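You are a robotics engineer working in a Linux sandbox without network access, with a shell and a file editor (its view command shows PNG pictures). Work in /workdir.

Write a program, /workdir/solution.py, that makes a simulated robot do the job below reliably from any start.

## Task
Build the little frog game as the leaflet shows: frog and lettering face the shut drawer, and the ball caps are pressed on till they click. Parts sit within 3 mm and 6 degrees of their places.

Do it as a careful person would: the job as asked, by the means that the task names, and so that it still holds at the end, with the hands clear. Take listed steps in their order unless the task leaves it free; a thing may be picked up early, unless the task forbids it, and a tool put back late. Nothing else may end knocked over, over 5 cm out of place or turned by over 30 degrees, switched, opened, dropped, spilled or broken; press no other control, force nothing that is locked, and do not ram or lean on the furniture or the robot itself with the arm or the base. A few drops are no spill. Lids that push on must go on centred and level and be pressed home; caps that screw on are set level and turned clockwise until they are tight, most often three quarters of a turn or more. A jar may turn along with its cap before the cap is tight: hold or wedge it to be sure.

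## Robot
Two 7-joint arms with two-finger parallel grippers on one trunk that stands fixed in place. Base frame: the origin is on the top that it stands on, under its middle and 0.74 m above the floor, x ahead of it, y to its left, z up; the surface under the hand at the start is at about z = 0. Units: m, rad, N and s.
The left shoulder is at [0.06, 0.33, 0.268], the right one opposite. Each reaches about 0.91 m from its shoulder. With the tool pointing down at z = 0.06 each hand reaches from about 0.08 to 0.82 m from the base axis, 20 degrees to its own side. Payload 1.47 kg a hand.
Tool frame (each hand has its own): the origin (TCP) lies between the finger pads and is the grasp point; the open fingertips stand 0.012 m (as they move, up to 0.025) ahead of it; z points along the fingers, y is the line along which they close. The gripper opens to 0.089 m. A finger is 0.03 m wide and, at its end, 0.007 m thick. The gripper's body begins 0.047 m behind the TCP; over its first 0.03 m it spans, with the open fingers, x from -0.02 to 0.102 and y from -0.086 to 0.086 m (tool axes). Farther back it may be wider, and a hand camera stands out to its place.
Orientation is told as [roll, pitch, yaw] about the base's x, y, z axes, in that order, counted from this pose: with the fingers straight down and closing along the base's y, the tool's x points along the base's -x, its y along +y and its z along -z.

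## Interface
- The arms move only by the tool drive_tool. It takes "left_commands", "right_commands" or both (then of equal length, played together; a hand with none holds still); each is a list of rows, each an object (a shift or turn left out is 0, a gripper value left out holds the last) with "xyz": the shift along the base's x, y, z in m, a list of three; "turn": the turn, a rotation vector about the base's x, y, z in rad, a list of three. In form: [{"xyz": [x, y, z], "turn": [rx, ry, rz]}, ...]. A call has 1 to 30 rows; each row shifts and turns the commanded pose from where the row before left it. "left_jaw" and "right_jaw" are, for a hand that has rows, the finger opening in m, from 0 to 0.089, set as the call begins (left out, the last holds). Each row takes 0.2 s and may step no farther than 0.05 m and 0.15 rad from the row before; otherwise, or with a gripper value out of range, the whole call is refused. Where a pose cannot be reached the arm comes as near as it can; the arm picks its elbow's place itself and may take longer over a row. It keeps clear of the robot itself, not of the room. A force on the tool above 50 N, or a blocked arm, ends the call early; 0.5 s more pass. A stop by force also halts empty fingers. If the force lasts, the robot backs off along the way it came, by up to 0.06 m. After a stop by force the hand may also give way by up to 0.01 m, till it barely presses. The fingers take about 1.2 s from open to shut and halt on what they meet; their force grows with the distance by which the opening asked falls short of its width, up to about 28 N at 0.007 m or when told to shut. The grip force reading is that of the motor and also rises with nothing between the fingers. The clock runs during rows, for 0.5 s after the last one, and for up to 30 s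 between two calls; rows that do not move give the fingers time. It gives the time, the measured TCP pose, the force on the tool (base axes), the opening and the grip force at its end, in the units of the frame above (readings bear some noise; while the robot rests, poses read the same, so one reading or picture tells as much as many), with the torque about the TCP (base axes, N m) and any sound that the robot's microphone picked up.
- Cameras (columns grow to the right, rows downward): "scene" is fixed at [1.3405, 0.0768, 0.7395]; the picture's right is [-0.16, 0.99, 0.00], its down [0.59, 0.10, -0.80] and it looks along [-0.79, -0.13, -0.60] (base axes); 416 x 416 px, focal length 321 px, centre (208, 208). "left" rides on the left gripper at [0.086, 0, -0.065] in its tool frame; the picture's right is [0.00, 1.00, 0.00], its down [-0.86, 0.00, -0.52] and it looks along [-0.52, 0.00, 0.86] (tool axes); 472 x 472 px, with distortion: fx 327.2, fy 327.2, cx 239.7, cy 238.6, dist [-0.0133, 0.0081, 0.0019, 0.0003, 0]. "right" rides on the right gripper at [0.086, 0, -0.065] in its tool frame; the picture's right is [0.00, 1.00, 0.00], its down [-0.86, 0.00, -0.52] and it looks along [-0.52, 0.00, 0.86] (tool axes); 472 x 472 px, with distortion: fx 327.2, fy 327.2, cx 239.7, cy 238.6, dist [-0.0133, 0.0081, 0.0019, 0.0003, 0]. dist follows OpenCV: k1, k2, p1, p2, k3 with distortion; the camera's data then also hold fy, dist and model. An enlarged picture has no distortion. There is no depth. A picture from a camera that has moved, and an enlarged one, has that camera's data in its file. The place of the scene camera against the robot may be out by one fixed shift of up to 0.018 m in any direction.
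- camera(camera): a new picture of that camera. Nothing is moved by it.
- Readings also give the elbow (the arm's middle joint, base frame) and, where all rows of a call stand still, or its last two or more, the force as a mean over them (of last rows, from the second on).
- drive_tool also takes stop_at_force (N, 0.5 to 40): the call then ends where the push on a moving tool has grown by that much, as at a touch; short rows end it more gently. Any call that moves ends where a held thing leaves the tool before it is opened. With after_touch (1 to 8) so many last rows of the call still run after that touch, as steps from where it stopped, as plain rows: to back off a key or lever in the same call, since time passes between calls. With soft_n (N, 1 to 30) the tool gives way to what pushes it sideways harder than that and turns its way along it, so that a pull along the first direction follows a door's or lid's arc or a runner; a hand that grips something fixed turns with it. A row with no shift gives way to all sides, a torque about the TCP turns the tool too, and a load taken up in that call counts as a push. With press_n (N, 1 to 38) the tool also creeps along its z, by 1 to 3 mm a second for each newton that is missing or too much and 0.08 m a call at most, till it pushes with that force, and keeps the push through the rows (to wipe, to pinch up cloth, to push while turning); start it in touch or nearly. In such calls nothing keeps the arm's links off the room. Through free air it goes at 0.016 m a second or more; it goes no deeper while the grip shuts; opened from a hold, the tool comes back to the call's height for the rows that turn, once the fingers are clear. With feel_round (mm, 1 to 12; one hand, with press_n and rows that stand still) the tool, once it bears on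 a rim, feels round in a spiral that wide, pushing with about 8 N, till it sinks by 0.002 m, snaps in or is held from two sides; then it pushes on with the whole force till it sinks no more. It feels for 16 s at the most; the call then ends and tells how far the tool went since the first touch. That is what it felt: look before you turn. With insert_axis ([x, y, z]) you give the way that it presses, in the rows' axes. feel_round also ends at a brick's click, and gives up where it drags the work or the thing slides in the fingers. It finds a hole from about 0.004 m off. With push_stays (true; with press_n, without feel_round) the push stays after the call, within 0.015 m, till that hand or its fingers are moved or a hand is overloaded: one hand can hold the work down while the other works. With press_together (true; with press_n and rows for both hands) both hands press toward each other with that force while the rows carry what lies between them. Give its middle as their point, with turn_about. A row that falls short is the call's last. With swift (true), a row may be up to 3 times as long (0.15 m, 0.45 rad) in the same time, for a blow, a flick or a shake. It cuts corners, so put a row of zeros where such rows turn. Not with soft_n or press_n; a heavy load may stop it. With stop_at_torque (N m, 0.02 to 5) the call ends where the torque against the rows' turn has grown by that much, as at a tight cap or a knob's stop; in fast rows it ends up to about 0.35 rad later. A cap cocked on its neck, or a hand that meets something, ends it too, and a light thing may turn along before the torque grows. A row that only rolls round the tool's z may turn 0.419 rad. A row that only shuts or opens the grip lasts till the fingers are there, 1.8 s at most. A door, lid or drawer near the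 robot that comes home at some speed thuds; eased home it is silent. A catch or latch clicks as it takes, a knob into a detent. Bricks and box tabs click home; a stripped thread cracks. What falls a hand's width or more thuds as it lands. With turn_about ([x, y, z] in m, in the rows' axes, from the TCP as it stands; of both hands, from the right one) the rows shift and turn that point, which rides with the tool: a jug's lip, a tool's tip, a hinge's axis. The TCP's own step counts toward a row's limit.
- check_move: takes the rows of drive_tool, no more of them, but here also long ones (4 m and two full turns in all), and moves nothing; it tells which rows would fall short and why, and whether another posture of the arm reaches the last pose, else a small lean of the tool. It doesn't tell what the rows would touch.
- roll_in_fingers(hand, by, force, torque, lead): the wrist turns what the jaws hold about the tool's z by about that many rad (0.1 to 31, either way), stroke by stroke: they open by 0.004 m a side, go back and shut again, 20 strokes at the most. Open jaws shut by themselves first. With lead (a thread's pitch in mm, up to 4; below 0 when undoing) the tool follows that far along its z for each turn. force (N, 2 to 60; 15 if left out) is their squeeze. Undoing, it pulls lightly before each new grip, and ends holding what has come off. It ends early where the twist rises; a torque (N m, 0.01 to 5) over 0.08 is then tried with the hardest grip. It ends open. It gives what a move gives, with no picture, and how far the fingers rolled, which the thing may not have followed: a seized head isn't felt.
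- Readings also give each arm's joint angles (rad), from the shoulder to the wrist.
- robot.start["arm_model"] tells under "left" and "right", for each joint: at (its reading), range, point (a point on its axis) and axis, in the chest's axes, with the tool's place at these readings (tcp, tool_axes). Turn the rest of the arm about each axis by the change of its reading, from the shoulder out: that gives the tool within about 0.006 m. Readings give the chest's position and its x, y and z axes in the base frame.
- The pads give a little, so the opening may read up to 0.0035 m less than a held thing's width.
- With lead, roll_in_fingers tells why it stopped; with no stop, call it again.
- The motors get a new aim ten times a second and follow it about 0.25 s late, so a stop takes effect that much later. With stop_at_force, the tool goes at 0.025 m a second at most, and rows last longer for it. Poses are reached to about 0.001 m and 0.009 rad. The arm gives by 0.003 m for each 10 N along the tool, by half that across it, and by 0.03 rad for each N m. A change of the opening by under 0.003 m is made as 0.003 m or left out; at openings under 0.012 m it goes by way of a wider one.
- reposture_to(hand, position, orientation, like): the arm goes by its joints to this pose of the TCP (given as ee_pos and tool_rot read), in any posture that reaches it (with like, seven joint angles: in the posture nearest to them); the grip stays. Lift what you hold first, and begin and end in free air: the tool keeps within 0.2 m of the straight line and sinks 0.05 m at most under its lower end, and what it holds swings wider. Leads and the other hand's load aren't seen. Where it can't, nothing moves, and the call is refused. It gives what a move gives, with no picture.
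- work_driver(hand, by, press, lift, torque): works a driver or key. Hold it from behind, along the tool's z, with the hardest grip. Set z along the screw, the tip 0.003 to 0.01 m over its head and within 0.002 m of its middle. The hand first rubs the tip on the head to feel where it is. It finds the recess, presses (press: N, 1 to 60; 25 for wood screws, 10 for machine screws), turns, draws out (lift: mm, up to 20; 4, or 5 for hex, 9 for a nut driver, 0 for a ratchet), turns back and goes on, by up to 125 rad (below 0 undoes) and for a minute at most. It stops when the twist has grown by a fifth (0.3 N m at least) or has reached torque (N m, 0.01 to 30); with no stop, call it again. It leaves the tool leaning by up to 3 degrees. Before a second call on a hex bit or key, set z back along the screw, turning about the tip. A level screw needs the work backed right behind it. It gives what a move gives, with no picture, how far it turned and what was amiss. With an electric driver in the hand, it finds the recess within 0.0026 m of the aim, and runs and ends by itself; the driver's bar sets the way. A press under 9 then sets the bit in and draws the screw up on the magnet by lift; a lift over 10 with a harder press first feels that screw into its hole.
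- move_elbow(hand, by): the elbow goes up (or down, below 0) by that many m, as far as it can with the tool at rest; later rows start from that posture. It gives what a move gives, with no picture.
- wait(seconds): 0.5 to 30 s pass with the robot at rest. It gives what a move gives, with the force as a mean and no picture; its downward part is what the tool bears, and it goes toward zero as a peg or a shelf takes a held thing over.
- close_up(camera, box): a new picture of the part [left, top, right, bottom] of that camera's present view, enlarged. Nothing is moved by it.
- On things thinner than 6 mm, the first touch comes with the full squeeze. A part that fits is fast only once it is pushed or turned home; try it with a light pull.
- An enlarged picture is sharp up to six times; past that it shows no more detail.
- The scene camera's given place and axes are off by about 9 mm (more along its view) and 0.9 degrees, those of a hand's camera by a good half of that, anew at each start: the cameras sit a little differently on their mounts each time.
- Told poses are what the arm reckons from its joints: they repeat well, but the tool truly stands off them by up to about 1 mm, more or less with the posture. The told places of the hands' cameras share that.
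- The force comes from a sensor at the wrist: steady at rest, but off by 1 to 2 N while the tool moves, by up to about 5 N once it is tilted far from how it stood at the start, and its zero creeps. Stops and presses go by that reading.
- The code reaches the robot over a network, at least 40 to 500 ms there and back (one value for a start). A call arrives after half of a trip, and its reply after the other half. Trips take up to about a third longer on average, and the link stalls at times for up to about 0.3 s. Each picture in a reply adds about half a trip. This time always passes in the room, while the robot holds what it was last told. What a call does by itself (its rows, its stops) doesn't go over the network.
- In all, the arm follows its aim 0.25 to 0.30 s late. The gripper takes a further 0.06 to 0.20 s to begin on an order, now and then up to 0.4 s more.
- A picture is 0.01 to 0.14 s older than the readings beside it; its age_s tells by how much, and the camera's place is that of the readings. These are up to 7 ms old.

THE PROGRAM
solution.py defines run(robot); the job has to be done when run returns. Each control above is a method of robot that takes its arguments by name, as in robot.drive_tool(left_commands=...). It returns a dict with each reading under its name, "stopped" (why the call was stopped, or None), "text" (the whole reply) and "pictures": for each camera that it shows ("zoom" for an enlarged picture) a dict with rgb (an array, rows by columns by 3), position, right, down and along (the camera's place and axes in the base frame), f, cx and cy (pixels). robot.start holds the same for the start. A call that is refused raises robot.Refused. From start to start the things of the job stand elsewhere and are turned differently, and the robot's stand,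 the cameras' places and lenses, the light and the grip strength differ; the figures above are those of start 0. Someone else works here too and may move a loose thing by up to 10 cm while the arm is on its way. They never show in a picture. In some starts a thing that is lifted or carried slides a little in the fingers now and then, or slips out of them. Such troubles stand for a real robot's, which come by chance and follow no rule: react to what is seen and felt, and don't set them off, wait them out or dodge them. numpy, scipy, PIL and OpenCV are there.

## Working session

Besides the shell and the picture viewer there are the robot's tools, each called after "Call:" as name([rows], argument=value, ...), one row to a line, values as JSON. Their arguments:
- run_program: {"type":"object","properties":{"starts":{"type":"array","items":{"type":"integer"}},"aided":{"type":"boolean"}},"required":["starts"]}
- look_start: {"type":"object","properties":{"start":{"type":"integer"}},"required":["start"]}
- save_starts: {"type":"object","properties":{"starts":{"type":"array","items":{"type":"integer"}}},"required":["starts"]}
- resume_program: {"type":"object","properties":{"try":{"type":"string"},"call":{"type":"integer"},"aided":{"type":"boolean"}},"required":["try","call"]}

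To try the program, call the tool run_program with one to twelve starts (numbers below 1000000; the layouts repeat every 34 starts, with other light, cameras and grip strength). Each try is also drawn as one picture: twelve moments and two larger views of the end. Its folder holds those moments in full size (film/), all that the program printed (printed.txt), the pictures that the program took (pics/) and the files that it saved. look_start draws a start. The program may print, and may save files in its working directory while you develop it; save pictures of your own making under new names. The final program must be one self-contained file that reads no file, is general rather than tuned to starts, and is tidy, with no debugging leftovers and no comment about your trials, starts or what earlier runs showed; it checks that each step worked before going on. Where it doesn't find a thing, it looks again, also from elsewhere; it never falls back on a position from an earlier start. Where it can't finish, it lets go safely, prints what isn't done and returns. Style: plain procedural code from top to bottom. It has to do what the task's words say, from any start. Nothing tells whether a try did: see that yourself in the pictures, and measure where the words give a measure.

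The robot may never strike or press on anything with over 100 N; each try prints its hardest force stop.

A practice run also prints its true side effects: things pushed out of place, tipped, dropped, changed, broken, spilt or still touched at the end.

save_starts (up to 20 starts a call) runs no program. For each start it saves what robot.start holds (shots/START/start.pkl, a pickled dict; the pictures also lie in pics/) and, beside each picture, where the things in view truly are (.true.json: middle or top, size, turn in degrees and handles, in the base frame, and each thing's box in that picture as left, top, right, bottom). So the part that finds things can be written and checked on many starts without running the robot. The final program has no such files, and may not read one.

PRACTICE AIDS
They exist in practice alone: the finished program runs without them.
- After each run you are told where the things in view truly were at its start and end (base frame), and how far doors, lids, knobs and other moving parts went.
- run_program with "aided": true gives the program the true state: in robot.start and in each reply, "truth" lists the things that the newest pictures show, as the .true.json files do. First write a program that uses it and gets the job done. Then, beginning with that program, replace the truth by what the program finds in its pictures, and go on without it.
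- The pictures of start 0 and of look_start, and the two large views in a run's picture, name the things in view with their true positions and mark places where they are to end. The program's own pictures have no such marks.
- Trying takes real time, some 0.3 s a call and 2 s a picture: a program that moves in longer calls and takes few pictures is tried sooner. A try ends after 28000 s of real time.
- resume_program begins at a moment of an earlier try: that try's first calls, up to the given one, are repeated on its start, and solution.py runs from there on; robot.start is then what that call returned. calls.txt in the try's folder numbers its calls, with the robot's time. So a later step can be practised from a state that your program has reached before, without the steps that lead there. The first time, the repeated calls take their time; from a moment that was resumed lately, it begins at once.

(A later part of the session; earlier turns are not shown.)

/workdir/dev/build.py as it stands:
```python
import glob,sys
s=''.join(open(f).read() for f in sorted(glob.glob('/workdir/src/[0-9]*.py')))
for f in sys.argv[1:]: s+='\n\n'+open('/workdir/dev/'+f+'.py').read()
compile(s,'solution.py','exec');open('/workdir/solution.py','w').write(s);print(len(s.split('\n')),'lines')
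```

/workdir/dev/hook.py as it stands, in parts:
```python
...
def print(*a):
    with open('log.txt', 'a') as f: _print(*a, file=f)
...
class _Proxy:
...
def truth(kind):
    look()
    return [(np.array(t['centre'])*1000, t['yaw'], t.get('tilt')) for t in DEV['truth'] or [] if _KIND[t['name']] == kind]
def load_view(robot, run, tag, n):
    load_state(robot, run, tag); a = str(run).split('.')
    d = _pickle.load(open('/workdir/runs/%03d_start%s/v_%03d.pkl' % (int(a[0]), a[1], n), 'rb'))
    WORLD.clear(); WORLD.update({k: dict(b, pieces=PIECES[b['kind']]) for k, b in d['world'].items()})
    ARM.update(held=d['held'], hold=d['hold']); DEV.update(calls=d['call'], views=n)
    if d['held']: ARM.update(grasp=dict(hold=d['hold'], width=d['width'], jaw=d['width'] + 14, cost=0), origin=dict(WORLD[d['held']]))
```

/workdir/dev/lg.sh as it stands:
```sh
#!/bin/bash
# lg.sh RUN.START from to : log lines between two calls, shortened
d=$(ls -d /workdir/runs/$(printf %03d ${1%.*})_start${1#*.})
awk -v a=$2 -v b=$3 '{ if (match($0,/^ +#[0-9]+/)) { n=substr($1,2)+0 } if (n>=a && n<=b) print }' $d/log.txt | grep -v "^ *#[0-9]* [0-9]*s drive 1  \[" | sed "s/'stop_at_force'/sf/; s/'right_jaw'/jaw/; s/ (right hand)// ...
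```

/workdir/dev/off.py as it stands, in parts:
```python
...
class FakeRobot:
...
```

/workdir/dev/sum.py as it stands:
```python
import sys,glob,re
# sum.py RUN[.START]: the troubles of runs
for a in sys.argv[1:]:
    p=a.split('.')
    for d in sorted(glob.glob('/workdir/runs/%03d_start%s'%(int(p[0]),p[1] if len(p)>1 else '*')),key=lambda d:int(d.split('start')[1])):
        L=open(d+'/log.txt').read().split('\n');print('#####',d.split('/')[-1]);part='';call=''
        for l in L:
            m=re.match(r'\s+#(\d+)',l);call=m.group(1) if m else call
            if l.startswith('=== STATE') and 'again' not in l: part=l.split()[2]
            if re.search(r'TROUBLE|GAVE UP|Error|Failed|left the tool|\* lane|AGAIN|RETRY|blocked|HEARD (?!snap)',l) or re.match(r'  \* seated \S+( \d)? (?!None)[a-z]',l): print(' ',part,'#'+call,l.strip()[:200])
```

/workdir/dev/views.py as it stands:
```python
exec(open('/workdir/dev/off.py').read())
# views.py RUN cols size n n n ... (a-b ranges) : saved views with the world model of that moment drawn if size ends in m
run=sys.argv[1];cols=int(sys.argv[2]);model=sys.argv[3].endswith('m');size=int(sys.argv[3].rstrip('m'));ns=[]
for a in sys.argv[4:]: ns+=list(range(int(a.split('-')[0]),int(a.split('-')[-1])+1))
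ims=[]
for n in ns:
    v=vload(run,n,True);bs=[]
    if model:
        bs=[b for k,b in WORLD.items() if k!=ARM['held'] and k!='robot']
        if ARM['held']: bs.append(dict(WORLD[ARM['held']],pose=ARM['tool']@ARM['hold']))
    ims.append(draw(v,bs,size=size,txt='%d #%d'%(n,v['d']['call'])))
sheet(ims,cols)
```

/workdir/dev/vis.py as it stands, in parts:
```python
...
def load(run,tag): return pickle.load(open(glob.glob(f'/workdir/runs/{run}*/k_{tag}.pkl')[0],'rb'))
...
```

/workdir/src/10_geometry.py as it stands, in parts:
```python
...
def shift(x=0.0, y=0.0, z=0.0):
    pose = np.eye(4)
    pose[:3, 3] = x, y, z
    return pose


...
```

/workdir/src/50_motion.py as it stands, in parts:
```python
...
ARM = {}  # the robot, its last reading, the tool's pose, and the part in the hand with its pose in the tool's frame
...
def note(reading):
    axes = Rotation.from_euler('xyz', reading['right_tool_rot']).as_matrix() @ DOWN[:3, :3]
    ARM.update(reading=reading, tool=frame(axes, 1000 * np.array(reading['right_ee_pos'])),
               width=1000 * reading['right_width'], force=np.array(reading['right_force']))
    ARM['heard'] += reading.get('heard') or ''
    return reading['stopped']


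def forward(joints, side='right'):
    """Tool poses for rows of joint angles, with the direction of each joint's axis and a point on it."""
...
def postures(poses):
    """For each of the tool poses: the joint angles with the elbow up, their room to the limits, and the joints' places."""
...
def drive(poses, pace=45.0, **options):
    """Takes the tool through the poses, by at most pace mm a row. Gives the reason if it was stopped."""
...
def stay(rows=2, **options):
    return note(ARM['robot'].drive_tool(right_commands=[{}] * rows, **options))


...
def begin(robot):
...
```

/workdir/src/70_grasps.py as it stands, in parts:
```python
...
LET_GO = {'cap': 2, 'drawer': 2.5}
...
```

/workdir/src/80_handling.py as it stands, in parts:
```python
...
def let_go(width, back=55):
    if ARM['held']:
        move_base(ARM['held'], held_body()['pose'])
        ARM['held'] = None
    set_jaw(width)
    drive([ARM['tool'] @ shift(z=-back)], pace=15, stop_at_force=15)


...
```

```bash
cd /workdir && dev/lg.sh 27.2 78 91 "hold 8\|hold 20"; dev/lg.sh 27.2 120 140 "hold 8\|hold 20"; python dev/views.py 27.2 2 480m 30 31 && cp /tmp/a.png /tmp/a1.png && python dev/views.py 27.3 2 480m 27 28 && python -c "
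import cv2,numpy as np
cv2.imwrite('/tmp/a.png',np.vstack([cv2.imread('/tmp/a1.png'),cv2.imread('/tmp/a.png')]))"
```

```text
 #78 219s drive 3 {sf: 5} [748. -213.1 35.1] F [-0.1 -0.2 0.2] w 18.9 j [-0.6 2.5] 
 #79 220s drive 2 {jaw: 0.0} [748.1 -213.6 35.3] F [0.3 -1. 0.5] w 4.8 j [-0.6 2.5] 
 #81 223s drive 1 {sf: 15} [749. -212.7 60. ] F [-0.2 0. -2.2] w 4.8 j [-0.6 2.5] 
 #82 230s drive 30 [635.3 -270. 251.2] F [0.2 0. -1.3] w 4.8 j [-0.2 -0.4] 
 #83 235s drive 17 [580.8 -303.5 251.3] F [-0.2 0. -2. ] w 4.8 j [-0. -2.4] 
 #84 244s drive 6 {sf: 10} [584.3 -304.8 47.2] F [-0.1 -0.1 -1.5] w 4.8 j [-0.1 -2.4] 
 #85 view 28 right
 #86 view 29 scene
 * scene view 0.94 [-0. 0.1 0. 0. 0. 0. ]
 * hold 3 2 0.87 [0.3 0.8 0.9 0.1 -0.1 -0. ]
 #87 247s drive 5 {sf: 6} [574.5 -295.4 48.5] F [0.1 0. -1.4] w 4.8 j [-0.1 -2.4] stopped in row 2: FORCE
 * follow [1. -139.3 0.2 -0.1 0.3 -0.1]
 #88 248s drive 1 {sf: 20} [584.4 -304.6 47.8] F [-0.4 0. -1.9] w 4.8 j [-0.1 -2.4] 
 #89 view 30 right
 #90 view 31 scene
 * scene view 0.94 [-0.5 2.2 -0. -0. 0. -0. ]
 * hold 3 2 0.89 [-0.6 0.3 0.5 0.2 0.3 0. ]
 #91 252s drive 5 {sf: 6} [572.1 -295. 48.6] F [-0.6 -0.2 -1.9] w 4.8 j [-0. -2.4] stopped in row 2: FORCE
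 * follow [0.4 -137.9 0.3 -0.1 -0.4 -0.2]
 #120 295s drive 3 [470.4 -131.7 310.4] F [0. -0.3 -1.8] w 4.8 j [0.2 0.9] 
 #121 view 46 right
 #122 view 47 scene
 * AGAIN found case [0.9 26.4 -0.5 0. -0. -0.1]
 #123 302s drive 27 [556.9 -283. 265. ] F [0.4 0. -1.2] w 4.8 j [-0. -2.3] 
 #124 312s drive 6 {sf: 10} [556.6 -277.8 51. ] F [0.4 0.1 -1. ] w 4.8 j [-0.1 -2.4] 
 #125 view 48 right
 #126 view 49 scene
 * scene view 0.91 [-0.2 0.5 -0. 0. 0. 0. ]
 * hold 3 2 0.42 [-0.2 0.1 0.2 0.1 0.5 -0.1]
 #128 view 50 right
 #129 view 51 scene
 * scene view 0.95 [-0.1 0.3 0. 0. 0. 0. ]
 * hold 3 2 0.85 [-0. 0.5 -0.2 0.2 0.1 0. ]
 #130 318s drive 5 {sf: 6} [553.1 -277.6 50.1] F [0. 0.2 -1.2] w 4.8 j [-0.1 -2.3] stopped in row 2: FORCE
 * follow [1.1 -139.1 0.3 0.3 -0.2 -0.1]
 #131 319s drive 1 {sf: 20} [563.1 -286.8 47.1] F [0. 0. -1.6] w 4.8 j [-0.1 -2.3] 
 #132 view 52 right
 #133 view 53 scene
 * scene view 0.94 [0. 4.7 -0. -0. 0. -0. ]
 * hold 3 2 0.83 [-2. 0.1 0.6 0.3 0.7 0. ]
 #134 327s drive 5 {sf: 6} [445.2 -187.4 47.2] F [0.1 -0.1 -1.4] w 4.8 j [0. -2.] 
 * follow [0.2 -0.6 -0. 0.1 0.1 -0.1]
 #135 329s drive 2 {jaw: 0.013} [445.9 -187.7 47.3] F [0. -0.1 0.5] w 12.9 j [0. -2.] 
 #137 333s drive 4 {sf: 15} [443.9 -186.2 102.1] F [0. -0.1 0.3] w 12.9 j [0. -2.] 
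 * grasp drawer -0.0 [0. -27. 36. 127.3 127.3 -0. ] 36
 #138 336s drive 6 {jaw: 0.036} [514.1 -200.9 239.8] F [0.3 0.2 0.3] w 36.0 j [-0. -2.2] 
 #139 342s drive 4 {sf: 10, jaw: 0.036} [514. -199.6 115.1] F [-0.1 -0.4 0.3] w 36.0 j [-0. -2.2] 
 #140 view 54 right
 * refit case right 0.0 0 [0. 0. 0. 0. 0. 0.]
 * confirm drawer 0.88 [0.7 1.3 -0.1 0. 0.1 0.2]
```

View /tmp/a.png

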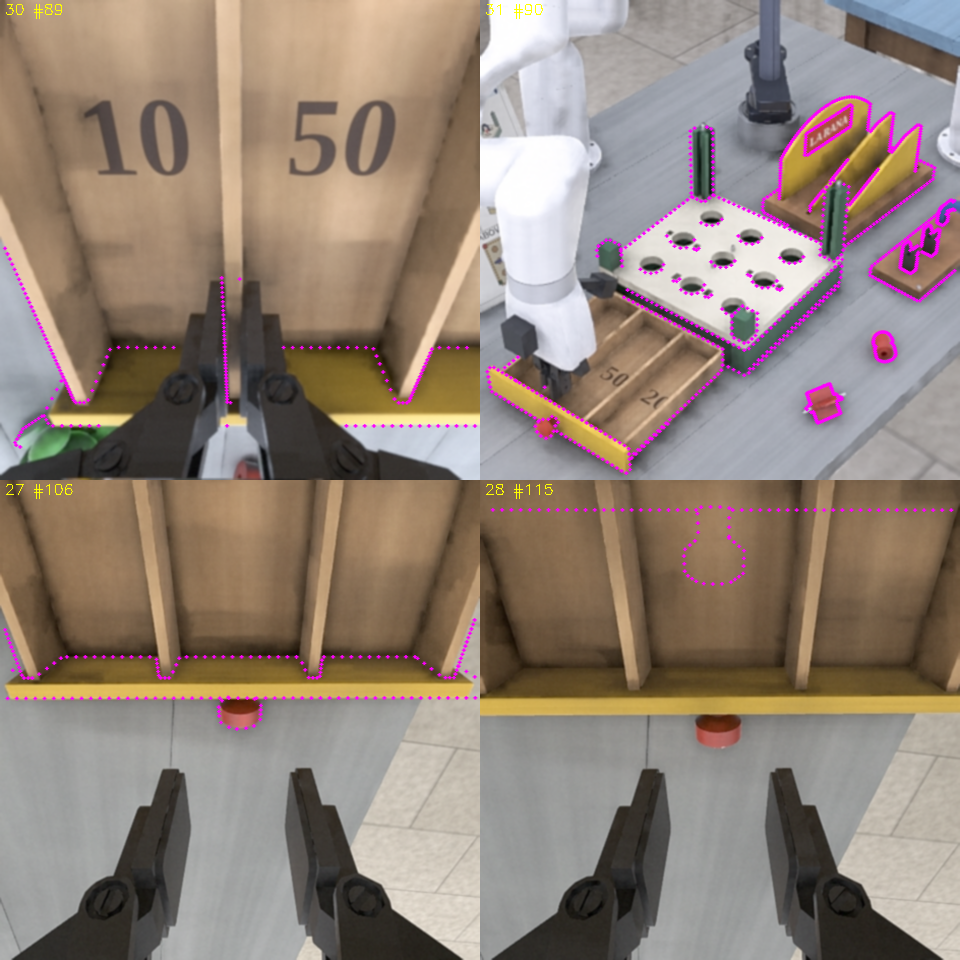

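```bash
cd /workdir && cat > /tmp/q.py <<'EOF'
import glob,re
import numpy as np
np.set_printoptions(precision=1,suppress=True,linewidth=150)
from collections import defaultdict
D=defaultdict(list);F=defaultdict(list)
for d in sorted(glob.glob('/workdir/runs/027_start*'),key=lambda d:int(d.split('start')[1])):
    L=open(d+'/log.txt').read().split('\n');g=None;n=int(d.split('start')[1]);row=[]
    for i,l in enumerate(L):
        m=re.match(r'  \* grasp (\S+)( \d)? -?[\d.]+ \[',l)
        if m: g=m.group(1);first=True;ff=True
        m=re.match(r'  \* hold 3 2 ([\d.]+) \[(.*)\]',l)
        if m and first: D[g].append(np.r_[float(m.group(1)),np.array(m.group(2).split(),float)]);first=False;h=D[g][-1]
        m=re.match(r'  \* follow \[(.*)\]',l)
        if m and ff and not first:
            v=np.array(m.group(1).split(),float);F[g].append(v);ff=False
            if g=='drawer': print(n,h,v,re.sub(' +',' ',L[i-1])[38:62])
for g in D: a=np.array(D[g]);f=np.array(F[g]);print(g,len(a),np.median(a,0),1.48*np.median(abs(a-np.median(a,0)),0),'follow z',np.sort(f[:,2])[[0,len(f)//2,-4,-3,-2,-1]])
EOF
python /tmp/q.py
```

```text
0 [ 0.8  0.7  0.5  0.1  0.2  0.  -0. ] [ 0.3 -1.1  0.1  0.2 -0.2  0.2]  [ 472.8 -221.1 46.8] F 
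1 [ 0.8  0.2 -0.3  0.3  0.2 -0.1  0.1] [-0.8  0.6 -0.2  0.   0.2 -0.3]  [ 528. -177.7 48.6] F [
2 [ 0.9  0.3  0.8  0.9  0.1 -0.1 -0. ] [   1.  -139.3    0.2   -0.1    0.3   -0.1]  [ 574.5 -295.4 48.5] F 
3 [ 0.7  0.8  0.6  0.8  0.2  0.2 -0. ] [ 0.1 -0.1 -0.8  0.2  0.2  0.2] } [577.9 -93.1 47.3] F [
4 [ 0.8  0.3  1.4  0.5 -0.4  0.2 -0.3] [ 0.2  0.2 -0.5  0.   0.  -0. ]  [543.7 -60. 47.4] F [ 0
5 [ 0.9 -0.6 -0.7 -0.2  0.2 -0.4 -0.1] [2.1 1.3 0.4 0.2 0.2 0.3]  [471.6 46.4 46.2] F [-0
6 [ 1.  -0.1 -0.5  0.4  0.2 -0.9 -0.1] [ 1.7  1.1 -0.5  0.1 -0.5 -0.1]  [469.7 37.9 48.4] F [ 0
7 [ 0.8  0.5 -0.3  1.5  0.2 -1.8 -0. ] [   1.5 -139.9    1.8   -0.3    0.3   -0.1]  [596.4 117.5 50.7] F [ 
9 [ 0.8 -0.9 -0.  -0.2  0.3  0.1  0. ] [  -0.1 -139.4    0.1    0.1    0.1   -0. ]  [ 546.7 -335.3 48. ] F 
10 [ 0.8 -0.7  0.5  0.7 -0.3  0.2 -0.2] [ 1.  -1.4 -0.7  0.2 -0.2  0. ]  [ 410.7 -118.4 46.8] F 
11 [ 0.8  0.8  0.2 -0.   0.3  0.1 -0.1] [ 0.5  0.8 -0.   0.1  0.3  0.2]  [ 590.8 -163.8 47.8] F 
12 [ 0.8  0.2  0.1 -0.2  0.2 -0.1 -0. ] [-0.4  3.  -0.3 -0.1 -0.3  0. ] } [363.4 -62.4 48. ] F [
drawer 12 [ 0.8  0.2  0.2  0.3  0.2 -0.1  0. ] [0.1 0.6 0.7 0.6 0.  0.3 0.1] follow z [-0.8 -0.   0.1  0.2  0.4  1.8]
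frog 12 [ 0.7  0.2  0.1 -0.1  0.  -0.1  0. ] [0.1 0.7 0.7 0.4 0.  0.4 0. ] follow z [-0.2  0.4  0.8  0.8  1.4  1.9]
bridge 25 [ 0.8 -0.2 -0.1  0.   0.   0.   0. ] [0.1 1.  1.2 0.3 0.4 0.1 0.1] follow z [-1.3 -0.8 -0.5 -0.5 -0.2 12.5]
post 23 [ 0.8  0.2 -0.2  0.5  0.  -0.2  0. ] [0.  0.9 0.7 0.4 0.  0.1 0. ] follow z [-2.4 -0.8 -0.4 -0.1  0.   0. ]
wheel 12 [ 0.9 -0.5  0.1 -0.1  0.  -0.2  0. ] [0.  0.8 1.3 0.3 0.1 0.1 0. ] follow z [-0.6  0.4  0.6  0.8  0.9  8.2]
back 12 [ 0.9 -0.3 -0.1  0.2 -0.2 -0.1 -0.2] [0.  1.5 1.2 0.4 0.2 0.2 0.1] follow z [ -0.6   0.9   3.5 106.8 109.7 110.6]
side 26 [ 0.9 -0.2 -0.1 -0.3  0.   0.2  0. ] [0.  0.4 0.9 0.4 0.1 0.4 0.1] follow z [  0.3   1.4  17.9  23.2 107.2 107.2]
cap 31 [0.6 0.3 0.1 0.1 0.  0.1 0. ] [0.2 0.9 0.6 0.4 0.  0.1 0. ] follow z [-1.8  4.4  6.7  8.5 11.2 11.9]
```

```bash
cd /workdir && python dev/sum.py 27.6 27.7 27.10 27.11 27.12 | cut -c1-170
```

```text
##### 027_start6
  drawer #25 * lane 8 [-18.5  78.5   0.    0.    0.    0. ] ['frog', 'wheel']
  drawer #69 * lane 1 [0. 0. 0. 0. 0. 0.] []
  cap2 #304 * TROUBLE the hand did not arrive (out of reach)
  cap2 #321 * TROUBLE the hand did not arrive (out of reach)
  cap2 #338 * TROUBLE the hand did not arrive (out of reach)
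  cap2 #355 * TROUBLE the hand did not arrive (out of reach)
  cap2 #372 * TROUBLE the hand did not arrive (out of reach)
  cap2 #380 * GAVE UP cap 2 the cap 2 is not in [(array([ 409., -231.,  186.]), -84.0, 0), (array([ 524., -324.,   12.]), 90.0, 90)]
##### 027_start7
  drawer #26 * lane 1 [ 0.  0.  0.  0.  0. -0.] ['frog']
  drawer #45 * lane 1 [0. 0. 0. 0. 0. 0.] []
  bridge2 #160 * TROUBLE the bridge 2 would not go in
  cap1 #283 * AGAIN cap 1
  cap1 #286 * AGAIN found cap 1 [   0.    74.4  -25.3 -177.1    0.     0. ]
  cap2 #315 #315 744s drive 30  [ 674.2 -174.2  258.5] F [ 0.3 -1.  -0.2] w 0.0 j [-0.6 -1.6] stopped in row 13 (right hand): the held thing left the tool; the commanded 
  cap2 #315 * TROUBLE the hand did not arrive (stopped in row 13 (right hand): the held thing left the tool; the commanded pose is now the measured one)
  cap2 #315 * AGAIN cap 2
  cap2 #319 * AGAIN found cap 2 [-328.5   37.6  291.3  -11.2  -17.9   -9.7]
  cap2 #335 * TROUBLE the hand did not arrive (out of reach)
  cap2 #354 * TROUBLE the hand did not arrive (out of reach)
  cap2 #373 * TROUBLE the hand did not arrive (out of reach)
  cap2 #392 * TROUBLE the hand did not arrive (out of reach)
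  cap2 #401 * GAVE UP cap 2 the cap 2 is not in [(array([ 434., -252.,  186.]), 91.0, 0), (array([ 560., -531.,   12.]), 152.0, 90)]
##### 027_start10
  drawer #25 * lane 12 [-44.  58.   0.   0.   0.  50.] ['frog', 'wheel', 'cap 1']
  drawer #85 * lane 1 [0. 0. 0. 0. 0. 0.] []
  cap1 #282 * TROUBLE the cap 1 is out of reach
  cap1 #282 * TROUBLE the cap 1 is out of reach
  cap1 #282 * TROUBLE the cap 1 is out of reach
  cap1 #282 * TROUBLE the cap 1 is out of reach
  cap1 #282 * TROUBLE the cap 1 is out of reach
  cap1 #283 * GAVE UP cap 1 the cap 1 is not in [(array([ 581., -293.,   13.]), 6.0, 90), (array([551., 118., 187.]), 159.0, 0)]
##### 027_start11
  drawer #26 * lane 5 [-18.8  40.6   0.    0.    0.  -20. ] []
  drawer #42 * lane 1 [-0.  0.  0.  0.  0. -0.] []
  drawer #69 * seated drawer drawer
  cap1 #225 * AGAIN cap 1
  cap1 #228 * AGAIN found cap 1 [-0.  85.3  1.2 23.7  0.   0. ]
  cap2 #267 #267 735s drive 5 {'stop_at_force': 10, 'right_jaw': 0.039} [ 495.8 -377.5  124.7] F [0.2 0.4 0.4] w 38.9 j [-1.5 -1.8] stopped in row 4 (right hand): the arm
  cap2 #267 * TROUBLE the hand did not arrive (stopped in row 4 (right hand): the arm was blocked; the commanded pose is now the measured one)
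##### 027_start12
  drawer #27 * lane 17 [ 29. 192.   0.   0.   0.   5.] ['frog', 'cap 2']
  drawer #72 * lane 4 [18.1 23.9  0.   0.   0.  10. ] []
  drawer #86 * lane 1 [-0.  0.  0.  0.  0.  0.] []
  drawer #115 * seated drawer drawer
  cap2 #306 * TROUBLE the cap 2 is out of reach
  cap2 #306 * TROUBLE the cap 2 is out of reach
  cap2 #306 * TROUBLE the cap 2 is out of reach
  cap2 #306 * TROUBLE the cap 2 is out of reach
  cap2 #306 * TROUBLE the cap 2 is out of reach
  cap2 #307 * GAVE UP cap 2 the cap 2 is not in [(array([492., 150., 186.]), 168.0, 0), (array([638., -15., 187.]), -60.0, 0)]
```

```bash
cd /workdir && dev/lg.sh 27.6 262 310 "hold\|view\|refit\|jaw: 0.0}" | cut -c1-130; dev/lg.sh 27.11 250 268 "hold\|view\|refit"| cut -c1-130; grep -m3 "left_joint\|range" /dev/null; python - <<'EOF'
import pickle,numpy as np
s=pickle.load(open('/workdir/shots/0/start.pkl','rb'));print(np.array(s['arm_model']['right']['range']))
EOF
```

```text
 #262 625s drive 29 [411. -250.8 255.5] F [-0.3 0.2 0.5] w 24.8 j [-2.1 0.7] 
 #263 627s drive 1 {sf: 10} [410.1 -249.4 216.5] F [-0.2 -0.1 0.6] w 24.8 j [-2. 0.7] 
 #266 629s drive 2 {sf: 6} [409.7 -250. 201.2] F [-0.9 -0.2 0.6] w 24.8 j [-2. 0.6] stopped in row 2: FORCE
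 * follow [-1.1 0.5 5.2 0.3 0.1 0. ]
 #267 630s drive 1 {sf: 20} [409.6 -250.7 215.6] F [-0.3 0. 0.4] w 24.8 j [-2. 0.7] 
 #270 633s drive 2 {sf: 6} [409.3 -250.1 195.4] F [-0.8 0.1 2.5] w 24.8 j [-2. 0.6] stopped in row 2: FORCE
 * follow [-0.9 0.3 -0.6 0. 0.2 0. ]
 #271 634s drive 2 {jaw: 0.033} [409.2 -250.1 195.3] F [-0.3 0.1 0.9] w 32.8 j [-2. 0.6] 
 #273 638s drive 4 {sf: 15} [409.9 -288.8 234.4] F [-0.2 -0.1 0.6] w 32.8 j [-2.1 0.6] 
 * confirm cap 1 0.95 [-0.1 0.2 -0. 0. 0.1 -0. ]
 #276 644s drive 2 {sf: 3} [408.7 -230.1 228.8] F [-0.7 0.2 1.6] w 0.0 j [-2.1 -0.6] stopped in row 2: FORCE
 * touch 1.42
 #277 646s drive 7 {'press_n': 9} [409.5 -229.8 228.3] F [-1.1 -0.3 9.6] w 0.0 j [-2.1 -0.6] 
 * pressed 9 0.92
 #278 648s drive 7 {'press_n': 16} [408.8 -230.1 227.3] F [-7.2 0.1 16.1] w 0.0 j [-2.1 -0.6] HEARD snap
 * pressed 16 -0.08
 #279 650s drive 4 [408.1 -230.4 265.1] F [-0.5 -0.2 0.6] w 0.0 j [-2.2 -0.6] 
 * confirm cap 1 0.95 [-0.6 0.6 -0. -0. 0. 0. ]
 * seated cap 1 None
=== STATE cap2 call 280
 * grasp cap 2 0.48 [19.2 -0. 12.9 -109.6 -0. 142.8] 39
 #281 653s drive 3 {jaw: 0.039} [504.6 -247.3 243.1] F [0.2 -0.3 0.6] w 38.8 j [-1.5 -0.5] 
 #282 659s drive 4 {sf: 10, jaw: 0.039} [505. -248.9 98.7] F [0. -0.2 0.5] w 38.8 j [-1.3 -0.6] 
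 * confirm cap 2 0.95 0.96 [-0.1 0.4 -0.4 -0.1 -0. 0. ]
 #284 663s drive 3 {sf: 5} [487.8 -251.8 32. ] F [-0.3 0.2 0.7] w 38.8 j [-1.2 -0.7] 
 #287 667s drive 1 {sf: 15} [488.4 -251.1 57.3] F [-0.4 0.1 0.3] w 24.8 j [-1.2 -0.6] 
 #288 669s drive 7 [534. -330.9 252.7] F [-0.5 -0.1 0.4] w 24.8 j [-1.4 -0.5] 
 #289 678s drive 5 {sf: 10} [534.9 -329.8 60.5] F [-0.2 0. 0.7] w 24.8 j [-1.2 -0.6] 
 #291 680s drive 2 {sf: 3} [533.7 -327.7 32. ] F [-0.2 0. 1. ] w 24.8 j [-1.1 -0.6] stopped in row 2: FORCE
 * follow [-0.1 3.1 1.2 -0. -0.2 0.2]
 #292 681s drive 2 {jaw: 0.039} [533.4 -328.6 32. ] F [0. -0.2 0.5] w 38.8 j [-1.1 -0.6] 
 #294 685s drive 4 {sf: 15} [549.3 -328.8 85.3] F [-0.1 -0.2 0.4] w 38.8 j [-1.2 -0.5] 
 * grasp cap 2 3.02 [16.9 0. 18. -127.3 -0. 127.3] 39
 #295 686s drive 3 {jaw: 0.039} [527.2 -326.6 98.8] F [0. -0.3 0.7] w 38.8 j [-1.4 -0.6] 
 * confirm cap 2 0.95 0.95 [0.1 2.2 -0.4 0.5 0.2 -0.2]
 #297 690s drive 3 {sf: 5} [527.7 -322.6 29.9] F [0.3 -0.2 0.9] w 38.8 j [-1.2 -0.7] 
 #300 694s drive 1 {sf: 15} [527.6 -322.6 54.9] F [-0.5 -0.1 0.3] w 24.4 j [-1.2 -0.6] 
 #301 701s drive 30 [291.9 -136.4 310.4] F [0.1 -0.5 0.6] w 24.4 j [-1.9 -2.1] 
 #302 702s drive 7 [285.8 -127.2 313.8] F [0.1 -0.3 0.4] w 24.4 j [-1.9 -2.3] 
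 #303 702s drive 8 {sf: 10} [285.8 -126.5 313.7] F [0. 0. 0.5] w 24.4 j [-1.9 -2.3] 
 #304 703s drive 4 {sf: 10} [286.3 -125.1 313.5] F [0.1 -0.5 0.6] w 24.4 j [-1.9 -2.3] 
 * TROUBLE the hand did not arrive (out of reach)
 #305 705s drive 27 [316.9 -159.9 300.3] F [0. -0.4 0.6] w 24.4 j [-2. -2.] 
 #306 724s drive 21 {sf: 10} [527.9 -324.4 57.8] F [-0.1 -0.6 0.5] w 24.4 j [-1.3 -0.7] 
 #308 726s drive 2 {sf: 3} [527.2 -323.9 30.2] F [0. -0.3 1.2] w 24.4 j [-1.2 -0.7] stopped in row 2: FORCE
 * follow [0.1 1.8 1.1 -0.1 0.2 0.2]
 #309 728s drive 2 {jaw: 0.039} [527.1 -323.9 30.1] F [-0.1 -0.5 0.5] w 39.2 j [-1.2 -0.7] 
 #250 692s drive 1 {sf: 15} [605.9 -452.5 56.7] F [0.1 0.3 -0.1] w 24.4 j [0. 2.8] 
 #251 699s drive 30 [336.6 -176.6 250.6] F [-0.3 -0.4 0.3] w 24.4 j [0.7 2.3] 
 #252 700s drive 2 [327.2 -162.5 249.5] F [-0.3 -0.6 0.4] w 24.4 j [0.8 2.3] 
 #253 702s drive 1 {sf: 10} [326.9 -163.1 212.4] F [-0.3 -0.4 0.3] w 24.4 j [0.9 2.4] 
 #256 706s drive 2 {sf: 6} [328.8 -162.2 193. ] F [-0.7 -1.1 1.9] w 24.4 j [0.9 2.5] stopped in row 2: FORCE
 * follow [-0.6 -1.7 0.7 0.2 0.2 0.2]
 #257 708s drive 2 {jaw: 0.033} [328.8 -162.3 193. ] F [-0.4 -0.6 0.5] w 33.6 j [0.9 2.5] 
 #259 712s drive 4 {sf: 15} [283.2 -135.3 206.5] F [-0.3 -0.5 0.3] w 33.6 j [1. 2.5] 
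 #260 717s drive 20 {jaw: 0.0} [344.3 -173.2 257. ] F [0.1 0.3 -0.1] w 0.0 j [-0. 0.] 
 * confirm cap 1 0.96 [0.5 0.1 0. -0. 0. 0. ]
 #262 720s drive 2 {sf: 3} [346.5 -171.4 228.9] F [0. -0.1 0.8] w 0.0 j [-0. 0.] stopped in row 2: FORCE
 * touch 1.67
 #263 723s drive 7 {'press_n': 9} [346.7 -171.4 227.7] F [-3.8 -2.1 10. ] w 0.0 j [-0. 0.] HEARD snap
 * pressed 9 0.47
 #264 724s drive 4 [345.4 -171.4 268.3] F [0.2 0.3 0. ] w 0.0 j [-0. 0.] 
 * confirm cap 1 0.96 [-0.2 -0.3 -0. -0. -0. 0. ]
 * seated cap 1 None
=== STATE cap2 call 265
 * grasp cap 2 1.67 [19. 0. 27.1 -166.3 -0. 68.9] 39
 #266 729s drive 9 {jaw: 0.039} [499.1 -376.7 243.9] F [0.1 0.3 0.3] w 38.9 j [-0.9 -1.4] 
 #267 735s drive 5 {sf: 10, jaw: 0.039} [495.8 -377.5 124.7] F [0.2 0.4 0.4] w 38.9 j [-1.5 -1.8] stopped in row 4: the arm was bl
 * TROUBLE the hand did not arrive (stopped in row 4: the arm was blocked
 * grasp cap 2 1.67 [19. 0. 27.1 -166.3 -0. 68.9] 39
 #268 738s drive 1 {jaw: 0.039} [495.7 -378.9 81. ] F [0.3 0.3 0.4] w 38.9 j [-1.7 -1.9] 
[[-3.05433  3.05433]
 [-2.02458  2.05949]
 [-3.05433  3.05433]
 [-0.05236  3.15905]
 [-3.05433  3.05433]
 [-1.65806  3.10669]
 [-3.05433  3.05433]]
```

```bash
cd /workdir && cat > /tmp/q.py <<'EOF'
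exec(open('/workdir/dev/off.py').read())
begin(FakeRobot(0))
for s in (0,1,2,3,4,5,6,7,9,10,11,12):
    out=[]
    for f in sorted(glob.glob('/workdir/runs/027_start%d/v_*.pkl'%s)):
        d=pickle.load(open(f,'rb'))
        if d['view']['camera']!='right': continue
        j=np.array(d['joints']);n,room,ch=postures([d['tool']]);c=forward([j])[2][0]
        P=forward(np.linspace(j,n[0],9))[0];ex=norm(P[:,:3,3]-d['tool'][:3,3],axis=1).max()
        out.append((d['call'],j[1],j[2],norm(c[3]-ch[0][3]),ex))
    a=np.array(out);print(s,len(a),'j3>0.5: %d, >1: %d'%((abs(a[:,2])>.5).sum(),(abs(a[:,2])>1).sum()),'elbow dev pct',np.percentile(a[:,3],[50,90,100]).round(),'excursion',np.percentile(a[:,4],[50,90,100]).round(), 'worst',a[a[:,3].argmax()].round(1))
EOF
python /tmp/q.py
```

```text
0 54 j3>0.5: 6, >1: 0 elbow dev pct [ 9. 38. 73.] excursion [ 2.  4. 10.] worst [232.    0.6   0.6  73.1   5.1]
1 56 j3>0.5: 19, >1: 0 elbow dev pct [ 23.  73. 120.] excursion [ 3. 15. 25.] worst [  5.   -0.6  -0.6 120.2  15.4]
2 91 j3>0.5: 17, >1: 5 elbow dev pct [ 20.  74. 104.] excursion [ 3. 25. 30.] worst [280.   -0.7   0.4 104.2   6.6]
3 67 j3>0.5: 1, >1: 0 elbow dev pct [  9.  38. 105.] excursion [ 2.  4. 14.] worst [  5.   -0.5  -0.7 104.8  13.8]
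4 148 j3>0.5: 41, >1: 26 elbow dev pct [ 26.  90. 186.] excursion [  3.  56. 479.] worst [121.    1.1   1.4 185.8 102.3]
5 87 j3>0.5: 34, >1: 15 elbow dev pct [ 20. 115. 152.] excursion [ 3. 37. 52.] worst [211.    0.9   1.2 151.5  51.9]
6 68 j3>0.5: 20, >1: 19 elbow dev pct [ 18. 218. 267.] excursion [  3. 105. 172.] worst [257.    1.4  -1.4 266.9 123. ]
7 76 j3>0.5: 17, >1: 9 elbow dev pct [ 13. 218. 279.] excursion [  3.  99. 147.] worst [339.    1.5  -1.4 279.  147.3]
9 93 j3>0.5: 37, >1: 18 elbow dev pct [ 23.  98. 140.] excursion [ 2. 16. 18.] worst [  5.   -0.7  -0.6 140.   17.2]
10 58 j3>0.5: 7, >1: 1 elbow dev pct [ 14.  48. 186.] excursion [ 2.  7. 73.] worst [116.   -0.6  -1.4 186.1  73.3]
11 56 j3>0.5: 30, >1: 3 elbow dev pct [ 33.  98. 254.] excursion [  4.  26. 110.] worst [  5.   -1.   -0.8 253.9  48.7]
12 59 j3>0.5: 16, >1: 0 elbow dev pct [ 21.  54. 173.] excursion [ 3. 13. 20.] worst [  5.   -0.8  -0.6 172.5  19.8]
```

```bash
cd /workdir && dev/lg.sh 27.7 113 135 "drive 1 \|scene view\|view.*scene" | cut -c1-130;  dev/lg.sh 27.4 222 246 "drive 1 \|scene view\|view.*scene" | cut -c1-130
```

```text
 #113 298s drive 2 {jaw: 0.0} [228.7 301.7 71.3] F [-0.1 -0.4 0.2] w 11.9 j [0.4 0.7] 
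 #116 307s drive 26 [377.3 -58.2 281.1] F [-0.1 -0.3 -0.3] w 11.9 j [0.1 1.5] 
 #117 314s drive 4 {sf: 10} [376.5 -57.9 136. ] F [0. -0.2 -0.4] w 11.9 j [0.1 1.5] 
 #118 view 35 right
 * refit case right 0.96 280 [0.2 0.3 -0.3 -0. -0.1 -0. ]
 * hold 3 2 0.67 [0.4 -1.2 0.5 -0.2 -0.1 0.1]
 * hold 8 2 0.79 [7.5 -1. 5. -0.1 -13.5 0.4]
 * hold 20 2 0.59 [1.1 0.9 14.8 0.4 -18. 1. ]
 #120 317s drive 2 [371.2 -51.6 138.6] F [0.1 -0.3 -0.3] w 11.9 j [0.2 1.8] 
 #121 view 37 right
 * refit case right 0.93 223 [-0.1 0.3 -0.4 -0. -0.1 -0. ]
 * hold 3 2 0.84 [1. -0. 0.1 -0.1 0.3 -0.1]
 * hold 8 2 0.82 [1.2 -0.4 -2.1 -0.2 3.5 -0.3]
 * hold 20 2 0.85 [8.7 0.6 4.1 0.8 -4.7 -1.6]
 #123 320s drive 2 {sf: 6} [372.2 -50.3 129.5] F [0. -0.5 0.7] w 11.9 j [0.2 1.8] stopped in row 2: FORCE
 * follow [-0. -3. 12.5 0.4 -0.2 -0.1]
 #125 view 39 right
 * refit case right 0.95 220 [0.2 -0. -0.2 -0. -0.1 0. ]
 * hold 3 2 0.82 [0.7 -0. -0. -0.1 0.2 -0.1]
 * hold 8 2 0.82 [3. -0.4 -2.5 -0. 2.6 -0.4]
 * hold 20 2 0.86 [7.2 0.4 2.6 0.5 -3.9 -1.3]
 #127 324s drive 2 {sf: 6} [370.6 -50.9 129.3] F [-0.1 -0.4 0.5] w 11.9 j [0.2 1.8] stopped in row 2: FORCE
 * follow [-0.3 -2. 12.4 0. -0.1 0.5]
 #129 view 41 right
 * refit case right 0.95 221 [-0.2 -0.1 -0.3 -0. -0.1 0. ]
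 * hold 3 2 0.81 [0.6 -0. -0.1 -0. 0.2 -0.1]
 * hold 8 2 0.85 [2.4 -0.3 -2.4 -0.1 2.3 -0.5]
 * hold 20 2 0.88 [7.2 0.8 4. 1. -5.4 -1.1]
 #131 328s drive 2 {sf: 6} [368.8 -48.3 128.8] F [-0.2 -0.2 0.6] w 11.9 j [0.2 1.8] stopped in row 2: FORCE
 * follow [0.9 -2.2 12.3 0.2 0.1 -0.3]
 #133 view 43 right
 * refit case right 0.95 219 [0.1 0.1 -0.4 -0. -0.1 0. ]
 * hold 3 2 0.82 [0. -0.1 -0.3 -0.1 -0.2 -0.1]
 * hold 8 2 0.85 [1.1 -0.4 -2.2 -0.3 0.5 -0.1]
 * hold 20 2 0.84 [11. -0.5 -3.3 -0.4 -7.2 -1. ]
 #135 333s drive 2 {sf: 6} [372. -50.5 129.2] F [0.3 0. 0.3] w 11.9 j [0.2 1.8] stopped in row 2: FORCE
 * follow [-0.1 -3. 13. 0.2 -0.1 -0.3]
 #222 617s drive 12 {jaw: 0.02} [154.6 127.6 239.4] F [0. -0.8 -0.6] w 20.0 j [1.5 1.9] 
 #223 622s drive 3 {sf: 10, jaw: 0.02} [155.4 127.4 149.2] F [-0.2 -0.1 -0.3] w 20.0 j [1.8 1.8] 
 #224 view 60 right
 * refit board rack right 0.97 202 [-0.7 0.1 1.2 -0. 0.1 0.1]
 * confirm side 1 0.95 [0.3 0. 0. 0. -0. -0.1]
 #225 626s drive 3 {sf: 5} [155.6 126.4 80.1] F [-0.2 -0.4 -0.6] w 20.0 j [2. 1.7] 
 #226 628s drive 2 {jaw: 0.0} [155.7 126.4 80. ] F [-0.1 0. -0.5] w 6.1 j [2. 1.7] 
 #229 635s drive 15 [352.2 -153.2 290.4] F [-0.2 -0.5 -0.9] w 6.1 j [0.4 0.6] 
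 #231 view 61 right
 * refit case right 0.91 85 [0.1 0.3 0.4 0. -0. 0. ]
 * hold 3 2 0.96 [0.3 1. 0.1 0.2 -0.5 -0. ]
 * hold 8 2 0.95 [1. 1.3 1.6 0.1 -1.1 -0.1]
 * hold 20 2 0.95 [1.1 1.3 1.6 0.2 -1.1 -0. ]
 #233 645s drive 4 {sf: 6} [351.9 -153.4 137.8] F [0.4 -0.3 0.4] w 6.1 j [0.6 0.6] stopped in row 4: FORCE
 * follow [-1.2 2. 4.6 0.4 0.3 0.3]
 #234 651s drive 8 {sf: 20} [351.8 -152.5 256.3] F [0.1 -0.7 -1.4] w 6.1 j [0.4 0.6] 
 #235 view 63 right
 * refit case right 0.91 85 [-0.1 0.2 0.5 0. -0. 0. ]
 * hold 3 2 0.97 [0.2 0.2 0.2 0.1 -0.1 -0. ]
 * hold 8 2 0.97 [0.4 0.4 2. -0. -0.1 -0.1]
 * hold 20 2 0.97 [0.2 0.4 2.3 -0.1 0.1 -0.1]
 #237 658s drive 4 {sf: 6} [351.9 -153.6 137.7] F [0.1 -0.5 0.6] w 6.1 j [0.5 0.6] stopped in row 4: FORCE
 * follow [-1. 2.2 3.9 0.3 -0.2 0.3]
 #238 664s drive 8 {sf: 20} [350.8 -152.1 255.4] F [-0.1 -0.7 -1.3] w 6.1 j [0.4 0.6] 
 #239 view 65 right
 * refit case right 0.91 86 [0.1 -0.3 0.5 0. 0. 0. ]
 * hold 3 2 0.94 [0.2 0.1 0.2 0. -0. -0. ]
 * hold 8 2 0.97 [-0. 0.2 1.8 -0.2 0.5 -0.1]
 * hold 20 2 0.96 [-0.3 0.1 2.1 -0.3 0.6 -0.1]
 #241 671s drive 4 {sf: 6} [351. -153.1 142.9] F [-0.3 -1.2 -1.2] w 6.1 j [0.5 0.7] stopped in row 4: FORCE
 * follow [-0.4 3.6 9.2 0.3 0.3 -0.1]
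 #242 676s drive 8 {sf: 20} [352. -150.2 256.4] F [-0.1 -0.6 -0.9] w 6.1 j [0.4 0.6] 
 #243 view 67 right
 * refit case right 0.91 85 [-0.2 0.2 0.5 0. -0. -0. ]
 * hold 3 2 0.96 [0.1 -0.2 0.2 0.2 -0.6 0.1]
 * hold 8 2 0.94 [0.4 0. 5.5 -0.2 -0.2 -0. ]
 * hold 20 2 0.96 [-0.4 0. 6.6 -0.5 0.2 -0.2]
 #245 683s drive 4 {sf: 6} [351. -154.8 171.5] F [-0.4 3.4 -1.8] w 6.1 j [0.5 0.6] stopped in row 4: FORCE
 * follow [-1.5 1.6 37.6 -0.3 0.4 -0.2]
 #246 687s drive 6 {sf: 20} [350.8 -152.2 256.8] F [-0.1 -0.6 -1.1] w 6.1 j [0.4 0.6] 
```

```bash
cd /workdir && python dev/views.py 27.7 2 480m 39 40 && cp /tmp/a.png /tmp/a1.png && python dev/views.py 27.4 2 480m 67 68 && python -c "
import cv2,numpy as np
cv2.imwrite('/tmp/a.png',np.vstack([cv2.imread('/tmp/a1.png'),cv2.imread('/tmp/a.png')]))"
```

```text
(no output)
```

View /tmp/a.png

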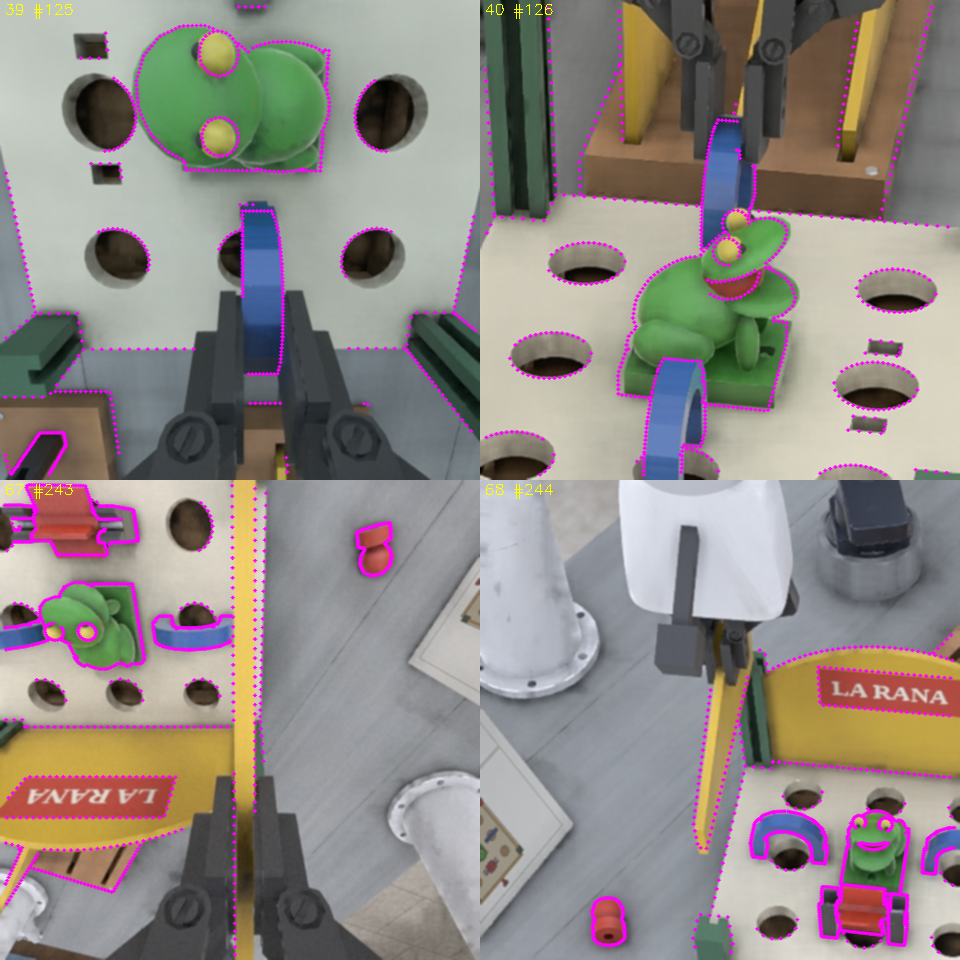

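```bash
cd /workdir
cat > dev/t.py <<'EOF'
def run(robot):
    load_view(_Proxy(robot),'27.9','cap1',65)
    T0=ARM['tool'].copy()
    drive([shift(-1.5,0,-7) @ T0], pace=10, stop_at_force=3)
    drive([shift(-1.5,0,-25) @ T0], pace=2, stop_at_force=4)
    for f in (12,20,28,36,38):
        stay(8,press_n=f,insert_axis=[0,0,-1])
    print(truth('cap'))
    drive([shift(z=10) @ ARM['tool']], pace=1, stop_at_force=5)
    let_go(39)
    drive([shift(z=60) @ ARM['tool']])
    for k in range(2):
        print(ARM['reading']['right_joint angles'], postures([ARM['tool']])[0][0], ARM['reading']['right_elbow'])
        note(ARM['robot'].move_elbow(hand='right', by=0.2))
    print(ARM['reading']['right_joint angles'], ARM['reading']['right_elbow'], ARM['reading']['text'][-300:])
EOF
python dev/build.py hook t
```

```text
1753 lines
```

Call:
resume_program(try="027_start9", call=236, aided=true)

```text
start 9: the program ran to its end; ended at 656 s after 15 calls; force stops 0; side effects: none; picture: runs/031_start9/film.png
truly, at the start (base frame, m): game case middle [0.455, -0.073, 0.089], turned 26.0 degrees; back board middle [0.138, 0.004, 0.07], turned 135.0 degrees; side board middle [0.173, 0.039, 0.053], turned 135.0 degrees; side board middle [0.209, 0.074, 0.053], turned 135.0 degrees; frog middle [0.611, -0.524, 0.033], turned 24.0 degrees; mill post middle [0.368, 0.092, 0.03], turned 135.0 degrees; bridge middle [0.283, 0.177, 0.033], turned -135.0 degrees; mill post middle [0.332, 0.127, 0.03], turned 135.0 degrees; bridge middle [0.23, 0.23, 0.033], turned -135.0 degrees; mill wheel middle [0.534, -0.365, 0.015], turned 19.0 degrees; score drawer middle [0.78, -0.342, 0.019], turned -59.0 degrees; ball cap middle [0.672, -0.576, 0.013], turned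 35.0 degrees; ball cap middle [0.392, -0.281, 0.013], turned 91.0 degrees; leaflet middle [0.365, -0.555, 0.133], turned 124.0 degrees
truly, at the end (base frame, m): game case middle [0.454, -0.071, 0.089], turned 26.0 degrees; back board middle [0.412, 0.018, 0.124], turned 26.0 degrees; side board middle [0.355, -0.118, 0.107], turned 116.0 degrees; side board middle [0.552, -0.023, 0.107], turned 116.0 degrees; frog middle [0.454, -0.072, 0.091], turned 26.0 degrees; mill post middle [0.458, -0.139, 0.072], turned 26.0 degrees; bridge middle [0.391, -0.098, 0.075], turned -154.0 degrees; mill post middle [0.505, -0.117, 0.072], turned 26.0 degrees; bridge middle [0.515, -0.04, 0.075], turned -154.0 degrees; mill wheel middle [0.482, -0.129, 0.088], turned 26.0 degrees; score drawer middle [0.47, -0.103, 0.027], turned 26.0 degrees; ball cap middle [0.672, -0.576, 0.013], turned 35.0 degrees; ball cap middle [0.311, -0.029, 0.186], turned -169.0 degrees
```

```bash
cd /workdir && cut -c1-300 runs/031_start9/log.txt; cat runs/031_start9/printed.txt | tail -5
```

```text
   #237 628s drive 1 {'stop_at_force': 3} [297.3 -31.3 199.2] F [ 0.   0.9 -0.7] w 25.0 j [ 0.8 -0.4]   
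   #238 630s drive 9 {'stop_at_force': 4} [298.1 -30.9 187.8] F [-0.1  0.9  0.4] w 25.0 j [ 0.8 -0.3] stopped in row 9 (right hand): the force on the tool changed by as much as was asked; the comma  
   #239 633s drive 8 {'press_n': 12, 'insert_axis': [0, 0, -1]} [297.9 -31.2 186.6] F [-2.1 -2.6 12.8] w 25.0 j [ 0.8 -0.3]   HEARD snap
   #240 635s drive 8 {'press_n': 20, 'insert_axis': [0, 0, -1]} [298.2 -31.  182.8] F [-2.  -2.4 18.9] w 25.0 j [ 0.8 -0.3]   
   #241 638s drive 8 {'press_n': 28, 'insert_axis': [0, 0, -1]} [298.2 -31.  182.7] F [-3.3 -4.4 25.9] w 25.0 j [ 0.8 -0.3]   
   #242 641s drive 8 {'press_n': 36, 'insert_axis': [0, 0, -1]} [298.2 -30.9 182.5] F [-5.1 -7.2 36.9] w 25.0 j [ 0.8 -0.3]   
   #243 643s drive 8 {'press_n': 38, 'insert_axis': [0, 0, -1]} [298.2 -30.8 182.5] F [-5.1 -7.3 37.3] w 25.0 j [ 0.8 -0.3]   
   #244 view 66 right
[(array([ 672., -576.,   13.]), 35.0, 90), (array([311., -29., 186.]), -170.0, 0)]
   #245 645s drive 11 {'stop_at_force': 5} [298.3 -30.9 182.7] F [-0.2  0.5  2.7] w 25.0 j [ 0.8 -0.3] stopped in row 1 (right hand): the force on the tool changed by as much as was asked; the comma  
   #246 647s drive 2 {'right_jaw': 0.039} [298.3 -30.7 182.2] F [ 0.   0.9 -0.2] w 38.7 j [ 0.8 -0.3]   
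   #247 648s drive 1  [298.3 -30.7 182.2] F [ 0.1  1.1 -0.2] w 38.7 j [ 0.8 -0.3]   
   #248 651s drive 4 {'stop_at_force': 15} [244.1 -41.1 172.6] F [ 0.4  1.1 -0.2] w 38.7 j [ 0.9 -0.3]   
   #249 653s drive 2  [244.1 -41.7 230.9] F [ 0.2  0.8 -0.3] w 38.7 j [ 0.9 -0.5]   
[0.925, -0.36, 0.881, 2.883, -1.415, 1.333, -0.517] [ 1.8 -0.2  0.   2.9 -1.5  1.6 -0.5] [-0.0158, -0.363, 0.5541]
   #250 654s move_ 0 {'hand': 'right', 'by': 0.2} [244.  -41.4 230.7] F [ 0.2  0.8 -0.2] w 38.7 j [ 0.7 -0.5]   
[1.073, -0.305, 0.733, 2.88, -1.442, 1.4, -0.506] [ 1.8 -0.2  0.   2.9 -1.5  1.6 -0.5] [0.005, -0.3581, 0.5588]
   #251 656s move_ 0 {'hand': 'right', 'by': 0.2} [244.  -41.4 230.6] F [ 0.1  0.6 -0.3] w 38.7 j [ 0.2 -0.5]   
[1.566, -0.232, 0.246, 2.876, -1.492, 1.539, -0.494] [0.0471, -0.3478, 0.565] ght_gripper_force: 0.1
right_joint angles: [1.566, -0.232, 0.246, 2.876, -1.492, 1.539, -0.494]
right_elbow: [0.0471, -0.3478, 0.565]
right hand out of reach, approached as far as the arm can: row 1
chest position: [0.0, 0.0002, 0.2679]
chest axes: [[1.0, 0.0, 0.0], [0.0, 1.0, 0.0], [0.0, 0.0, 1.0]]
```

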